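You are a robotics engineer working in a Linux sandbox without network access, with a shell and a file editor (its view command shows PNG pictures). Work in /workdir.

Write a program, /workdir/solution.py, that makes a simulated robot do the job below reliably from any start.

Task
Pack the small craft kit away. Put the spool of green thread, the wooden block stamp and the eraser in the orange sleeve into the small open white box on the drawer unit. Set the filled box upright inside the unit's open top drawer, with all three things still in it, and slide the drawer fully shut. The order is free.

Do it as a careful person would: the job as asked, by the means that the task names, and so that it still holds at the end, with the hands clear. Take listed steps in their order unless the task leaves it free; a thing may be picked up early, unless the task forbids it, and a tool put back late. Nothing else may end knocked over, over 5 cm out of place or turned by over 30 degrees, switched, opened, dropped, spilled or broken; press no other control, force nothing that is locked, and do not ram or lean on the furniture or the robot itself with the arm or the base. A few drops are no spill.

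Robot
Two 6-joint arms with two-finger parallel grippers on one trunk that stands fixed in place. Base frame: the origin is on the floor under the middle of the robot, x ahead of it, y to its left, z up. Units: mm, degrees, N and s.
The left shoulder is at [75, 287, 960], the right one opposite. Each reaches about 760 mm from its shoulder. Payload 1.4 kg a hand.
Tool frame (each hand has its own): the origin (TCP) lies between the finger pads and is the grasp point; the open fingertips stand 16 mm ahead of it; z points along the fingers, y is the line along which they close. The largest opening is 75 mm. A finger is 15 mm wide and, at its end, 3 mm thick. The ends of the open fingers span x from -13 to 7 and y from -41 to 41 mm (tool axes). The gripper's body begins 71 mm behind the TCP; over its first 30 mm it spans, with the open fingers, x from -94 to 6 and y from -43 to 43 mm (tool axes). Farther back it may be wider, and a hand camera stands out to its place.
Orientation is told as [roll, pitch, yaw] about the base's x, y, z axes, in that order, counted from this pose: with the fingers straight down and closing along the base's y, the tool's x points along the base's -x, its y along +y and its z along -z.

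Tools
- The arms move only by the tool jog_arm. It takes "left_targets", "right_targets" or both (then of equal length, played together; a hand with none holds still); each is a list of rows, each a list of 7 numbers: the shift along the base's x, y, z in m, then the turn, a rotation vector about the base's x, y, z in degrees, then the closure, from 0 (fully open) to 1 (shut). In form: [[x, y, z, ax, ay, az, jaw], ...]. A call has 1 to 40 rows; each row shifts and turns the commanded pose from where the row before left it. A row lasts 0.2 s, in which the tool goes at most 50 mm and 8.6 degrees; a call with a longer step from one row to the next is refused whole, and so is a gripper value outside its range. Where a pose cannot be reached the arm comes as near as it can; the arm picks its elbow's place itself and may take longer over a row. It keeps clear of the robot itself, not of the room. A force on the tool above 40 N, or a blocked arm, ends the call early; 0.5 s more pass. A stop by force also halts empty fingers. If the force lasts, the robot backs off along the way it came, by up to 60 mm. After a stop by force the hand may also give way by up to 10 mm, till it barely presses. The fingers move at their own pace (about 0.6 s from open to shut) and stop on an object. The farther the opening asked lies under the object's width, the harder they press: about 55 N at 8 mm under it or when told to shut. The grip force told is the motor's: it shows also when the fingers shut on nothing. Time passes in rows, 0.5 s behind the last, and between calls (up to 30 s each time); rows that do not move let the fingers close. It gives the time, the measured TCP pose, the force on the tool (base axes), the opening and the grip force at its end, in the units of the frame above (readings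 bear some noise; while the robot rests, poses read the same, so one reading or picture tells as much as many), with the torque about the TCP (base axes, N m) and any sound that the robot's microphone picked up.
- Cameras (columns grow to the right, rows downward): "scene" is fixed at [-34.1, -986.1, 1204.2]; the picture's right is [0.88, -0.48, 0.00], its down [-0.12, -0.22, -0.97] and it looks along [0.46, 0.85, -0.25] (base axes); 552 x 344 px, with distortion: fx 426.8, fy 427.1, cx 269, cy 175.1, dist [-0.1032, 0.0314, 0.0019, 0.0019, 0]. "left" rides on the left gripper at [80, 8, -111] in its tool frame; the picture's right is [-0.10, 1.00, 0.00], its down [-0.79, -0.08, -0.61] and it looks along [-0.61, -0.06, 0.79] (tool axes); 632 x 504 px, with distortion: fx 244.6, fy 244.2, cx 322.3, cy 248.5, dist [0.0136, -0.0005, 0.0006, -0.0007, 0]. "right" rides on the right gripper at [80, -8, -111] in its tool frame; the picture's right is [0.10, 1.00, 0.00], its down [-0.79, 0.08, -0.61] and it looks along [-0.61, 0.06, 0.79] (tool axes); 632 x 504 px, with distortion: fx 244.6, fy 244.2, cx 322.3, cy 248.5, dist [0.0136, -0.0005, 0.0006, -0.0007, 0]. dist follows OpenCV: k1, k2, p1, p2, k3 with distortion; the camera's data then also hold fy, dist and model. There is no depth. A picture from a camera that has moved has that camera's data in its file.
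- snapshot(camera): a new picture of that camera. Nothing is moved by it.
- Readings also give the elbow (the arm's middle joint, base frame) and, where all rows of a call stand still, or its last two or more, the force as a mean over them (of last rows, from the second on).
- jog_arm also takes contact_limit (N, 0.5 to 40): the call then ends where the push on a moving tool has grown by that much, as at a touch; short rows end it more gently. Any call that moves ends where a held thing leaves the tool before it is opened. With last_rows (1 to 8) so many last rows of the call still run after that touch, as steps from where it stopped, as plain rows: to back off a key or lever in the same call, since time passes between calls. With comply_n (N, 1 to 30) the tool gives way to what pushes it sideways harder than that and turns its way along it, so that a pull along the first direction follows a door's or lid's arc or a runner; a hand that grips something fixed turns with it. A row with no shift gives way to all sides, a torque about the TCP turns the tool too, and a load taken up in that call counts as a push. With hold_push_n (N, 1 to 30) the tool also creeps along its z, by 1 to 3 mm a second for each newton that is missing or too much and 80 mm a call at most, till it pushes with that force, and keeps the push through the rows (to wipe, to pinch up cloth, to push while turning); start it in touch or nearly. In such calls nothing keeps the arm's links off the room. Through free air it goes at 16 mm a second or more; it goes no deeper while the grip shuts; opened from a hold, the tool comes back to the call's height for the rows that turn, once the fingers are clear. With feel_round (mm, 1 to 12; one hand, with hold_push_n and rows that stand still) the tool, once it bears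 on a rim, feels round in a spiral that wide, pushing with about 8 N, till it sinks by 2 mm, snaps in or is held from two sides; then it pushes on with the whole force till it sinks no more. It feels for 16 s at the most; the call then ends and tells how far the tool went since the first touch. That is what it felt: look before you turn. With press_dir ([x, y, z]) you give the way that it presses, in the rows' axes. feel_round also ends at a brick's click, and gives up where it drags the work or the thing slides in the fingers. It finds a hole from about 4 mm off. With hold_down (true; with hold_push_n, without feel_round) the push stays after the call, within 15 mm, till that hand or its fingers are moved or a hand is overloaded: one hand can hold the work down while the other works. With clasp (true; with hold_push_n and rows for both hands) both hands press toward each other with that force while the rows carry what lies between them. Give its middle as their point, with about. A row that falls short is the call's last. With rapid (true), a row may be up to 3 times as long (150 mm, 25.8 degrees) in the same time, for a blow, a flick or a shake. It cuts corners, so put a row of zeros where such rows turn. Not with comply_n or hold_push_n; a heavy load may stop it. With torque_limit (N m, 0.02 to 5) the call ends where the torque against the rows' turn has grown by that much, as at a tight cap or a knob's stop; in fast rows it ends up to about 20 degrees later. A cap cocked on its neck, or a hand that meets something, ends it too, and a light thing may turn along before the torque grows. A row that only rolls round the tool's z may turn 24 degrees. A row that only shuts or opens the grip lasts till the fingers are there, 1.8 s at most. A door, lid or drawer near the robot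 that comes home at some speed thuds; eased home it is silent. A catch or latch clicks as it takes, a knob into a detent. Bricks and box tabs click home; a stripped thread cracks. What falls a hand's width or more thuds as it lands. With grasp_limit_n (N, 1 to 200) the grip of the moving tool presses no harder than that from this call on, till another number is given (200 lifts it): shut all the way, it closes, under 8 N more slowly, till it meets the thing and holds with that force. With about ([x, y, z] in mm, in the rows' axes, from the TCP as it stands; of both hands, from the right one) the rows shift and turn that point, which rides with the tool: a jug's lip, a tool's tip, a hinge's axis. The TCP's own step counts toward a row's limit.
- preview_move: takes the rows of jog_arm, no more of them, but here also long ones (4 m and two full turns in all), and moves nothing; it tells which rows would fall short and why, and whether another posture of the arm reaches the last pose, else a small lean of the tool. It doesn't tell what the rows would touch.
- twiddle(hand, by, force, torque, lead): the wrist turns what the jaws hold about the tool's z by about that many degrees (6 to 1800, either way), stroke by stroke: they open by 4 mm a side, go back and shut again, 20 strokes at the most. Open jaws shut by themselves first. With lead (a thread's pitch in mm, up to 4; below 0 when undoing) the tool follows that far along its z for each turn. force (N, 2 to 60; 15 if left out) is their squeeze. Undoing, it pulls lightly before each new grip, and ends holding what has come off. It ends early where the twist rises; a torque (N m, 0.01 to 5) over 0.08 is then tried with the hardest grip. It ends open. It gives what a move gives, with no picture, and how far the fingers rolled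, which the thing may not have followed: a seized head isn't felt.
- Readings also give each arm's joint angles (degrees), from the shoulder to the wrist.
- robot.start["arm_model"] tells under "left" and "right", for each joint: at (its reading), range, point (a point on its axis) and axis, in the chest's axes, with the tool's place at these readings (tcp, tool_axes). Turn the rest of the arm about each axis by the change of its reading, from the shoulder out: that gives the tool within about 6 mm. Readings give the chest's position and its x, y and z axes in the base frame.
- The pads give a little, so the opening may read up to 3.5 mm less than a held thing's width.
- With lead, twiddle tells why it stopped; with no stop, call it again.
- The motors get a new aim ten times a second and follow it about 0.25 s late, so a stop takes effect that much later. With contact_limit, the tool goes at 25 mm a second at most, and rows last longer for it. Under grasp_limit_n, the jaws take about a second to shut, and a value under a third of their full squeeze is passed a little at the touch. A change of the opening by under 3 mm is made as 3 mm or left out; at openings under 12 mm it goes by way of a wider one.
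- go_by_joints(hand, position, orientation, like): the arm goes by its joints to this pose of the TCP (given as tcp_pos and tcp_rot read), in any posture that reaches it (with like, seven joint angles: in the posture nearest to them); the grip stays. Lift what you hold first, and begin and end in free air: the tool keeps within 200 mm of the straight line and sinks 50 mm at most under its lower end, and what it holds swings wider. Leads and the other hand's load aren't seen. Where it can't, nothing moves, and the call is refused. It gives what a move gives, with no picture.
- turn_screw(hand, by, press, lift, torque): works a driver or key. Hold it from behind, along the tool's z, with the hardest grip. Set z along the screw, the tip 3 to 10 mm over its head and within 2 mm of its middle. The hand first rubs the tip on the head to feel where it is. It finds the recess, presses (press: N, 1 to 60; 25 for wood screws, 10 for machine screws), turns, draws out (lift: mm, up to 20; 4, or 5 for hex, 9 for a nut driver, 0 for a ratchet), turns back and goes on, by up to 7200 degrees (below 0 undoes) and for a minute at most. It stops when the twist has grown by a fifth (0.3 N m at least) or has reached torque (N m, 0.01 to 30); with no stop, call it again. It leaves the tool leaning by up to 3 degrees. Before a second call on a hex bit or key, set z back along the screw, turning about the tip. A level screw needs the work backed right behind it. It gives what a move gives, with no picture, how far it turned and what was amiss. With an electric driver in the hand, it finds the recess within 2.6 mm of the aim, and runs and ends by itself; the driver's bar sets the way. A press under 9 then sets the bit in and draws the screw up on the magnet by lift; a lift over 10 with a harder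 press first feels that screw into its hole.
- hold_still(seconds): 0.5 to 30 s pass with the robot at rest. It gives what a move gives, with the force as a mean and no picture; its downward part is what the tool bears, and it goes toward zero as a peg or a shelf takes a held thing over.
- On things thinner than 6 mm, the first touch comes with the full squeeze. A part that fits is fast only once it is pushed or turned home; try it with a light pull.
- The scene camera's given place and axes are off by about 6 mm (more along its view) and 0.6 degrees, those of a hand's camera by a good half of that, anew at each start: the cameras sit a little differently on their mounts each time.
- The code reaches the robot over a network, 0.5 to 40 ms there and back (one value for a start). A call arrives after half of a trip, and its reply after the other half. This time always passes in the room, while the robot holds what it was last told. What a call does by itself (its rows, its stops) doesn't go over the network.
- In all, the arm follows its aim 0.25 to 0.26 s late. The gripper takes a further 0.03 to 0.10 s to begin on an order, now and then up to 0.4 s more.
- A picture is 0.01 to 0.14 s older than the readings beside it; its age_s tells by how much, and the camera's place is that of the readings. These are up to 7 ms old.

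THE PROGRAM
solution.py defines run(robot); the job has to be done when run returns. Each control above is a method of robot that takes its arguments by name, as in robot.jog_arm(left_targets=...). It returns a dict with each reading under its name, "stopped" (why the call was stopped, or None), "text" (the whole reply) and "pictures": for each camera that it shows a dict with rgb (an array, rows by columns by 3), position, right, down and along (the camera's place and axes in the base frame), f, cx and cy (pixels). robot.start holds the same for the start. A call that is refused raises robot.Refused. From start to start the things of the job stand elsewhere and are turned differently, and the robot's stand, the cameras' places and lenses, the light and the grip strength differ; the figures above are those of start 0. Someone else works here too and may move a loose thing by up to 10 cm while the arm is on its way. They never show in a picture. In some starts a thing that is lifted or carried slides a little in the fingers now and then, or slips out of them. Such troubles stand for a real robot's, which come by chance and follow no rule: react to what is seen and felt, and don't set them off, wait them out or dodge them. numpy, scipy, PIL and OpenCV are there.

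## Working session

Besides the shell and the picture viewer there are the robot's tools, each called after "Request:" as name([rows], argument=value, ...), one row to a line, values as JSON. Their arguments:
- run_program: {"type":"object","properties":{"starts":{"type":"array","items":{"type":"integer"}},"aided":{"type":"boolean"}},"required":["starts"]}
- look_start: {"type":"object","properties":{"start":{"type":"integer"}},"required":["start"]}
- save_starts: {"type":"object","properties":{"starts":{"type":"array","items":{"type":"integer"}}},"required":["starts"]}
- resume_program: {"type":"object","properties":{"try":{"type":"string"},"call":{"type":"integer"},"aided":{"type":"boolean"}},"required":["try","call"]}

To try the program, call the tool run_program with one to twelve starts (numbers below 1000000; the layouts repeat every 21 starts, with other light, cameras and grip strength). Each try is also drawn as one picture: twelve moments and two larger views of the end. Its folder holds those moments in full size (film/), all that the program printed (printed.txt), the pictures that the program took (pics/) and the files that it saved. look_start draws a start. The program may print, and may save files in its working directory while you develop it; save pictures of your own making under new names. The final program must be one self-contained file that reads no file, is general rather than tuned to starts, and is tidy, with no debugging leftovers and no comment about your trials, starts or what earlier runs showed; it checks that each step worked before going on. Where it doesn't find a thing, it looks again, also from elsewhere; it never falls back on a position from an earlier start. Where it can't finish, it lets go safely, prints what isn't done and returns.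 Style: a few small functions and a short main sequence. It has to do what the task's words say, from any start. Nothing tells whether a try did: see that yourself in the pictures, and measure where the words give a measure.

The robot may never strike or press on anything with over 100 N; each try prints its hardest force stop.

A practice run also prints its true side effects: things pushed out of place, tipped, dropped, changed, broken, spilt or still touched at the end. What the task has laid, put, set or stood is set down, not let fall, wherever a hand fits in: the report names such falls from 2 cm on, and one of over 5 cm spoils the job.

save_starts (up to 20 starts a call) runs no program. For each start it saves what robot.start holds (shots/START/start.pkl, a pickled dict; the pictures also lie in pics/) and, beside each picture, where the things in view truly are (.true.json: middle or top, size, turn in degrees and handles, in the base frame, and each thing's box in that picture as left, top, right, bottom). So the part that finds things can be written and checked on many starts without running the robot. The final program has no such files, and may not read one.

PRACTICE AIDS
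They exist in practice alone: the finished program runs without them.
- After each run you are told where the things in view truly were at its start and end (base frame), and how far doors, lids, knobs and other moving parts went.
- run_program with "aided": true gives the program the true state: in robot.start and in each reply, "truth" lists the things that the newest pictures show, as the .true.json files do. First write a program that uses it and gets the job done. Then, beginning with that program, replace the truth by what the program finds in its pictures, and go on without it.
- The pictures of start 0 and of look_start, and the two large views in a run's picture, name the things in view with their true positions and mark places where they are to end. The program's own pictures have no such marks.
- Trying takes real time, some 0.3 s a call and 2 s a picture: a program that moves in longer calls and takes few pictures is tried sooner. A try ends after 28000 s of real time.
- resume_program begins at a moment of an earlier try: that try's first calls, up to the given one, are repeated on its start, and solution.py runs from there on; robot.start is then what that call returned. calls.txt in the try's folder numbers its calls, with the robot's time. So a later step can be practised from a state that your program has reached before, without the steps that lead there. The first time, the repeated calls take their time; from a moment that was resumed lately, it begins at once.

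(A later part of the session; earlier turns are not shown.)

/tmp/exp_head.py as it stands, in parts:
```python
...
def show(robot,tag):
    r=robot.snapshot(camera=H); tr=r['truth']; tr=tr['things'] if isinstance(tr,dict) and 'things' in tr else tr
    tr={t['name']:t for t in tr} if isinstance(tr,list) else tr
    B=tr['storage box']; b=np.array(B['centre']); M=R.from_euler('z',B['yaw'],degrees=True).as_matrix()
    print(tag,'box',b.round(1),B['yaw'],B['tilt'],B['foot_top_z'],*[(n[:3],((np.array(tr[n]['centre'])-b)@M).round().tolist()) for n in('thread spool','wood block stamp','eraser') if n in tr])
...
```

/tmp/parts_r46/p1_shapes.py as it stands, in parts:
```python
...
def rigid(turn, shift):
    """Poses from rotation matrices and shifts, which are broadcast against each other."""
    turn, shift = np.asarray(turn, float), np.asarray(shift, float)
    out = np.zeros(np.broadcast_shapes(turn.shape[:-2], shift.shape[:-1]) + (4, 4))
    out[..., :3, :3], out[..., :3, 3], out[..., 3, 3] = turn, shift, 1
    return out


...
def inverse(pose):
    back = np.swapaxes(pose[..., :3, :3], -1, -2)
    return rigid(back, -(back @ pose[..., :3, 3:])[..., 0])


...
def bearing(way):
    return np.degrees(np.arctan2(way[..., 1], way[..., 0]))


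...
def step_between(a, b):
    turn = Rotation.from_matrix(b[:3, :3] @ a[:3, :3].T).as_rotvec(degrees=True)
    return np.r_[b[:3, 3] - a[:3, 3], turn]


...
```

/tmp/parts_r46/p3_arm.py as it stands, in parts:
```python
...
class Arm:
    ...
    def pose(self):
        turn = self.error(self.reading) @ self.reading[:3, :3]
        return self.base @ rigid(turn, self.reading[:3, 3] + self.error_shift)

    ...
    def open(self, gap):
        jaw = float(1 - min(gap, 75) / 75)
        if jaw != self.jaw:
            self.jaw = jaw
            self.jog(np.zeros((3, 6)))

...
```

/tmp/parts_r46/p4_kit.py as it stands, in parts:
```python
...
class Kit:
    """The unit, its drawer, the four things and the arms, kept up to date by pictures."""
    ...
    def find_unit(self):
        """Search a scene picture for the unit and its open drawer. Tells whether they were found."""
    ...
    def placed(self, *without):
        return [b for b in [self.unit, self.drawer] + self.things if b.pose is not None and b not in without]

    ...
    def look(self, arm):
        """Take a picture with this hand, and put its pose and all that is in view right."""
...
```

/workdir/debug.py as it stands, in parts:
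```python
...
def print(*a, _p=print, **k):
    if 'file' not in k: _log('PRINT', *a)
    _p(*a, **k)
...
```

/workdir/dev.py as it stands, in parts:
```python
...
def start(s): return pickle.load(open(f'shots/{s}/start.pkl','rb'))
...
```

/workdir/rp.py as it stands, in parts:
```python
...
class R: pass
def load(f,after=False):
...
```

View /workdir/viz/d.png

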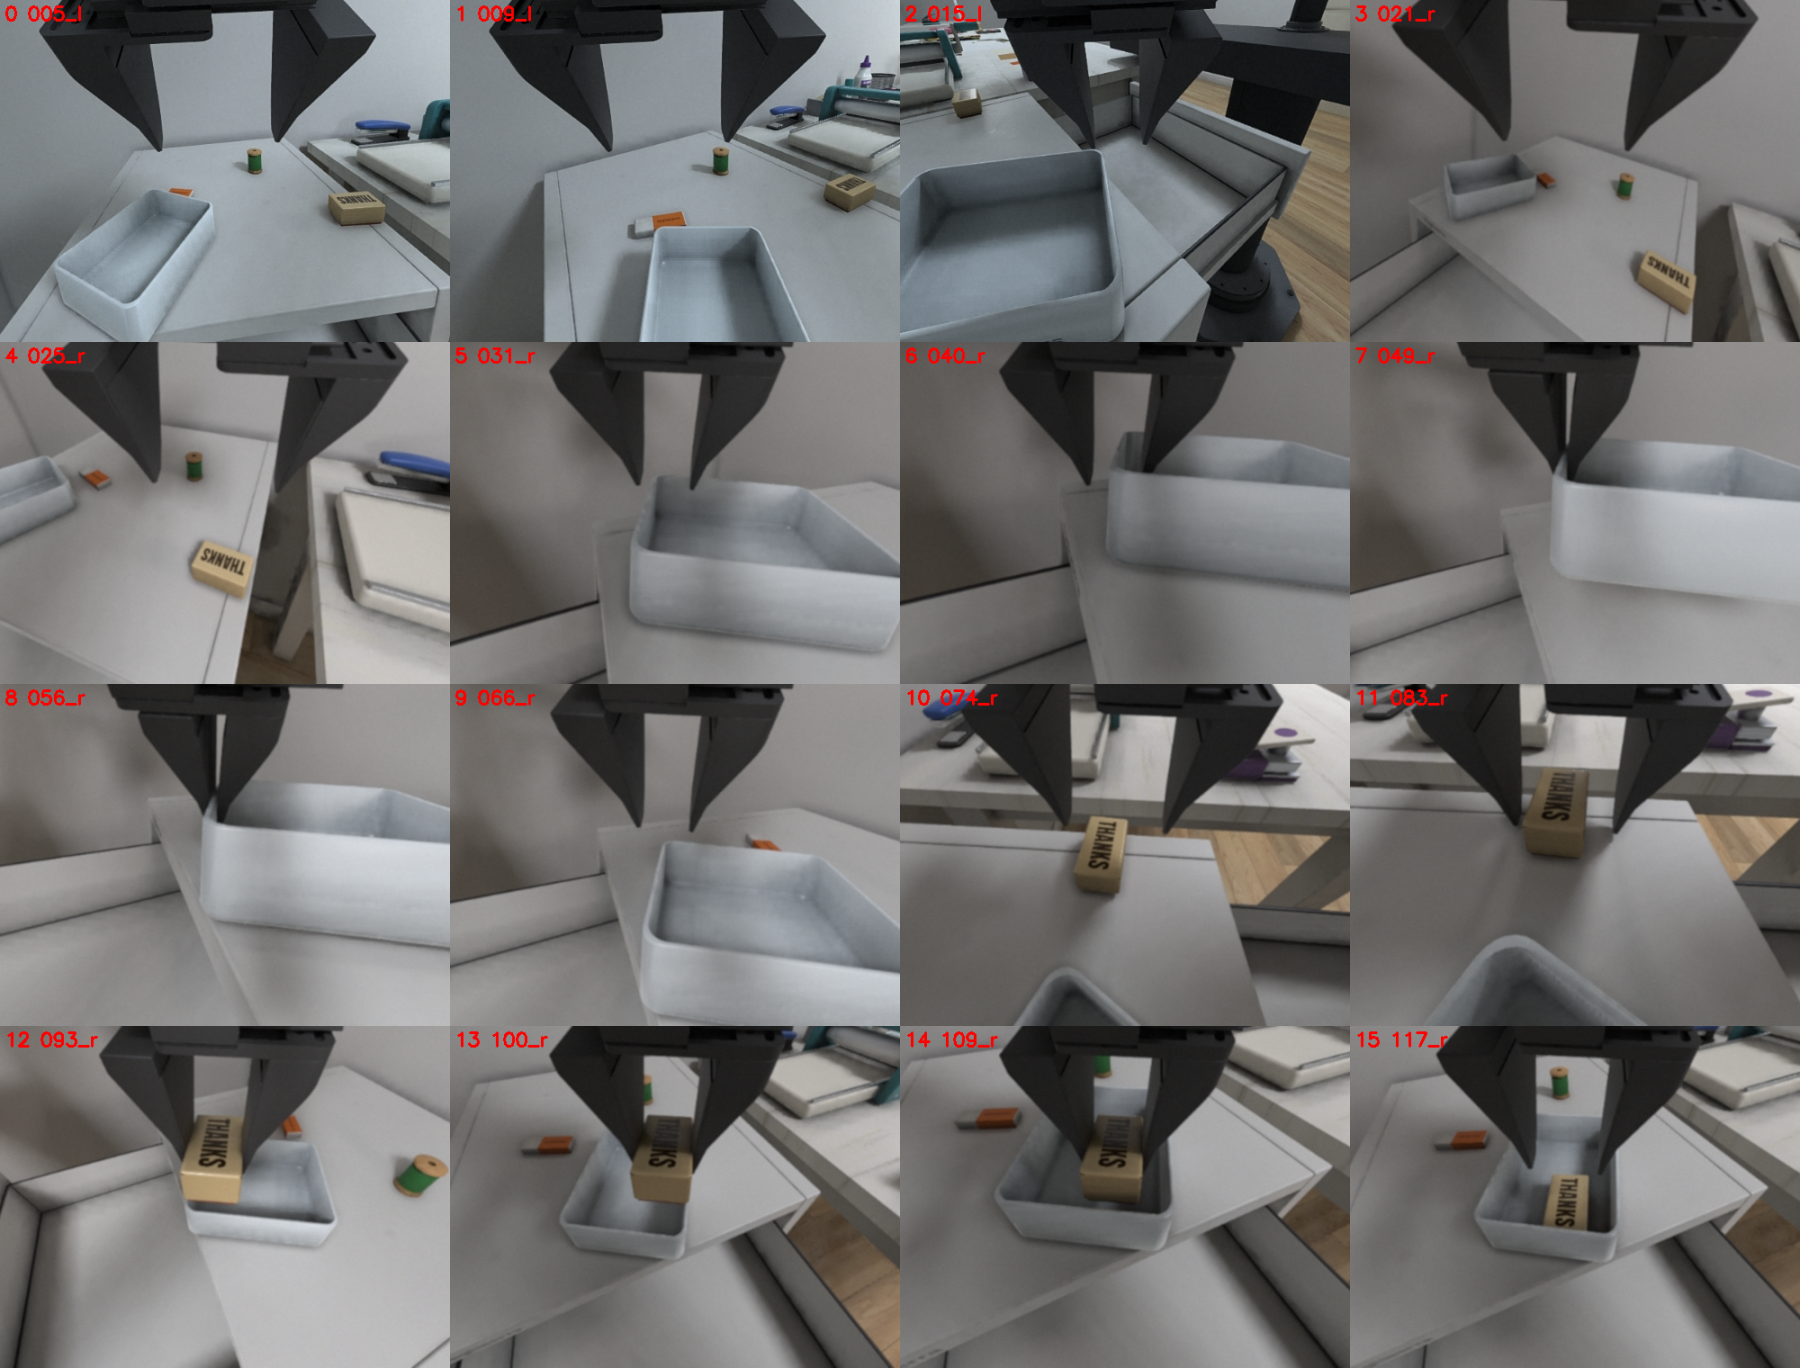

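```bash
cd /workdir && cat rp.py; ls runs/046_start437/pics | head -16; cat runs/046_start437/pics/015_left.json; ls runs/046_start437; ls runs/046_start437/film
```

```text
from dv import *
class R: pass
def load(f,after=False):
    d=pickle.load(open(f,'rb')); st=d['after' if after else 'state']
    r=R(); r.start=start(0); r.snapshot=lambda camera:{'pictures':{camera:d['data']}}
    k=Kit(r); base=st['base']; k.arms=[Arm(r,n,base) for n in('left','right')]
    k.room=[Body("robot", Shape(1, [(-200, -430, 0), (164, 430, 922)]), base),Body("desk and wall", Shape(1, [(-300, -900, -780), (600, -215, -15)],[(-300, -900, -780), (600, -275, 120)],[(-400, 400, -780), (600, 900, 900)]), np.eye(4))]
    for n,p in st['bodies'].items(): getattr(k,n).pose=p
    for b in k.things:
        if 'extra' in st: b.doubt,b.inside=st['extra'][b.name]
        else: k.shift(b,b.pose); b.doubt=2.5
    for a in k.arms:
        a.__dict__.update(st['arms'][a.name])
        if 'sighted' in st['arms'][a.name]: a.sighted_at=level(z=100)@a.reading if a.sighted else None
        if a.load: a.load=getattr(k,a.load)
    for a in k.arms: a.rest=lambda:None
    arm=[a for a in k.arms if a.name==d['arm']][0]; k.busy=arm
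    if not after and arm.mount is None: pass
    return k,arm,d
def tpose(d,n):
    t=d['truth'].get(NAMES[n])
    return None if not t or d['U'] is None else inverse(d['U'])@level(*t['centre'],t['yaw'])
def lk(run,s,n): return f'runs/{run:03d}_start{s}/look{n:02d}.pkl'

def beliefs(k,d):
    out=[]
    for b in k.things:
        s=b.name[:3]+('+' if b.seen else '-')
        if hasattr(b,'report'): s+='[%.0f %.0f %.0f]'%tuple(np.array(b.report)*10); del b.report
        T=tpose(d,b.name)
        if b.pose is None: s+='None'
        elif T is not None: s+='e(%.0f,%.0f,%.0f y%.0f%s)'%(*(b.pose-T)[:3,3],0 if b is k.spool else (yaw_of(b.pose)-yaw_of(T)+90)%180-90,'' if b.pose[2,2]>.99 else ' L%.0f'%np.degrees(np.arccos(b.pose[2,2])))
        out.append(s)
    return ' '.join(out)
def replay(f,draw=False):
    k,arm,d=load(f); before=arm.pose; t=time.time(); pic=k.look(arm)
    print(f[5:-4],'%.1fs'%(time.time()-t),np.round(step_between(before,arm.pose),1),beliefs(k,d),'dr%.0f'%k.drawer.pose[0,3],flush=True)
    return show(pic,arm.pose@arm.mount,k.placed())[::-1,::-1] if draw else None
if __name__=='__main__':
    import sys
    ims=[replay(lk(int(sys.argv[1]),sys.argv[2],int(n)),True) for n in sys.argv[3:]]
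    c=2 if len(ims)<=4 else 3
    while len(ims)%c: ims.append(ims[0]*0)
    im=np.vstack([np.hstack(ims[i:i+c]) for i in range(0,len(ims),c)])
    cv2.imwrite('viz/a.png',im if c==2 else cv2.resize(im,None,fx=.75,fy=.75,interpolation=cv2.INTER_AREA))
000_left.json
000_left.png
000_right.json
000_right.png
000_scene.json
000_scene.png
001_scene.json
001_scene.png
005_left.json
005_left.png
009_left.json
009_left.png
015_left.json
015_left.png
021_right.json
021_right.png
{"position": [556.9, 188.5, 929.1], "right": [0.8052, -0.5905, 0.0541], "down": [-0.3262, -0.365, 0.8719], "along": [-0.4952, -0.7198, -0.4866], "f": 244.6, "cx": 322.3, "cy": 248.5, "fy": 244.2, "dist": [0.0136, -0.0005, 0.0006, -0.0007, 0], "model": "radial", "age_s": 0.043}calls.txt
film
film.png
pics
printed.txt
solution.py
00_0s.png
01_22s.png
02_46s.png
03_71s.png
04_97s.png
05_131s.png
06_171s.png
07_217s.png
08_276s.png
09_344s.png
10_413s.png
11_493s.png
```

```bash
cd /workdir && cat > /tmp/rep.py <<'EOF'
"""replay the first hand pictures of an unaided try through the program's vision"""
import sys,glob,json; sys.path.insert(0,'/workdir')
from rp import *
np.set_printoptions(precision=1,suppress=True,linewidth=200)
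def data(f):
    d=json.load(open(f[:-4]+'.json')); d['rgb']=cv2.imread(f)[...,::-1].copy(); return d
run,st,n=sys.argv[1:4]; gaps=dict(a.split('=') for a in sys.argv[4:])
D=f'runs/{int(run):03d}_start{st}/pics'
cur={}
r=R(); r.start=start(0); r.snapshot=lambda camera:{'pictures':{camera:cur['d']}}
k=Kit(r); cur['d']=data(D+'/001_scene.png'); k.find_unit()
nominal={}
for a in k.arms:
    a.rest=lambda:None
    d=r.start['pictures'][a.name]; nominal[a.name]=inverse(a.reading)@rigid(np.array([d["right"], d["down"], d["along"]]).T, d["position"])
def state(): return ' '.join(b.name[:3]+('+' if b.seen else '-')+(str(np.round(getattr(b,'report',(0,0,0)),2)))+('None' if b.pose is None else '(%.0f,%.0f y%.0f)'%(*b.pose[:2,3],bearing(b.pose[:3,0])%180)) for b in k.things)
print('scene',state())
ims=[]
for i,f in enumerate([f for f in sorted(glob.glob(D+'/*.png')) if 'scene' not in f][2:2+int(n)]):
    d=cur['d']=data(f); a=k.arms['right' in f]
    a.reading=rigid(np.array([d["right"], d["down"], d["along"]]).T, d["position"])@inverse(nominal[a.name]); a.gap=float(gaps.get(str(i),75))
    b=a.pose; pic=k.look(a); print(i,f[-13:-4],step_between(b,a.pose),state(),flush=True)
    ims.append(show(pic,a.pose@a.mount,k.placed())[::-1,::-1])
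while len(ims)%3: ims.append(ims[0]*0)
cv2.imwrite(f'viz/rep{st}.png',cv2.resize(np.vstack([np.hstack(ims[i:i+3]) for i in range(0,len(ims),3)]),None,fx=.8,fy=.8,interpolation=cv2.INTER_AREA))
EOF
(python /tmp/rep.py 46 437 5 2=31 > /tmp/a.txt 2>&1 &) ; python /tmp/rep.py 46 436 10 2=0 3=0 5=31; sleep 2; cat /tmp/a.txt
```

```text
scene box+[0 0 0](55,30 y92) sta+[0 0 0](96,-132 y109) era+[0 0 0](148,62 y60) spo+[0 0 0](203,-57 y120)
0 /007_left [-1.5 -5.5  1.7 -1.1 -0.1 -0.8] box+[0 0 0](60,29 y89) sta+[0 0 0](96,-131 y110) era+[0 0 0](155,63 y81) spo+[0 0 0](204,-55 y119)
1 013_right [ 0.2 -9.9  1.7 -0.5 -1.4  1.6] box+[0 0 0](59,28 y89) sta+[0 0 0](96,-132 y109) era+[0 0 0](154,62 y79) spo+[0 0 0](203,-56 y119)
2 018_right [-1.5  1.9 -0.7 -1.   1.  -0.1] box-[0 0 0](59,28 y89) sta+[0 0 0](95,-133 y110) era-[0 0 0](154,62 y79) spo+[0 0 0](204,-56 y119)
3 021_right [-0.3  0.6 -0.2  0.   0.1  0.1] box-[0 0 0](59,28 y89) sta+[0 0 0](95,-134 y110) era-[0 0 0](154,62 y79) spo+[0 0 0](204,-56 y119)
4 036_right [ 1.5 -2.6 -0.   0.5 -0.4  0.2] box+[0 0 0](59,28 y91) sta+[0 0 0](97,-132 y109) era+[0 0 0](155,62 y79) spo+[0 0 0](145,-78 y26)
5 /043_left [ 3.8 -0.4 -0.9 -0.3  0.3  0.4] box-[0 0 0]None sta+[0 0 0](97,-133 y108) era+[0 0 0](155,61 y79) spo+[0 0 0](145,-78 y26)
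6 /048_left [-1.8  1.9 -1.1  0.7 -0.2 -0.3] box-[0 0 0]None sta+[0 0 0](97,-132 y110) era-[0 0 0](155,61 y79) spo+[0 0 0](146,-77 y26)
7 /052_left [-0.2 -1.4  1.3 -0.2 -0.1 -0.2] box-[0 0 0]None sta+[0 0 0](96,-132 y109) era+[0 0 0](155,63 y79) spo+[0 0 0](145,-76 y26)
8 /056_left [-0.7  1.1 -1.  -0.  -0.1  0.4] box+[0 0 0](54,73 y89) sta+[0 0 0](96,-131 y110) era+[0 0 0](154,62 y79) spo+[0 0 0](145,-76 y26)
9 /059_left [-0.2 -1.3  0.1 -0.3 -0.1 -0.1] box+[0 0 0](54,75 y89) sta+[0 0 0](96,-131 y110) era+[0 0 0](153,63 y80) spo+[0 0 0](145,-77 y26)
scene box+[0 0 0](68,95 y146) sta+[0 0 0](97,-170 y92) era-[0 0 0]None spo+[0 0 0](247,-73 y132)
0 /005_left [-2.8  1.3 -6.7  0.6  1.4  0.5] box+[0 0 0](66,88 y148) sta+[0 0 0](95,-170 y86) era+[0 0 0](172,70 y65) spo+[0 0 0](244,-76 y134)
1 /009_left [-1.6 -0.5  2.1 -0.6  0.2 -0.4] box+[0 0 0](66,88 y149) sta+[0 0 0](96,-170 y86) era+[0 0 0](185,75 y71) spo+[0 0 0](244,-75 y135)
2 /015_left [0.7 3.8 3.5 0.1 0.2 1.5] box-[0 0 0]None sta+[0 0 0](96,-170 y86) era-[0 0 0](185,75 y71) spo-[0 0 0](244,-75 y135)
3 021_right [-1.7 -9.8 -7.  -4.3  1.3  0.2] box+[0 0 0](92,120 y154) sta+[0 0 0](95,-170 y86) era+[0 0 0](185,75 y71) spo+[0 0 0](244,-76 y135)
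4 025_right [-3.5  5.5  1.8  0.2 -0.   1.2] box+[0 0 0](93,119 y154) sta+[0 0 0](95,-169 y86) era+[0 0 0](185,75 y70) spo+[0 0 0](244,-76 y135)
```

```bash
cd /workdir && cmp solution.py runs/046_start444/solution.py && echo identical && grep -nE "open\(['\"]|pickle|truth|imwrite|sleep|start [0-9]" solution.py; cat runs/046_start*/printed.txt | sort | uniq -c
```

```text
identical
      2 Starting afresh: the box is not where it was
      1 Starting afresh: the spool lies elsewhere now
     11 The kit is packed away.
```

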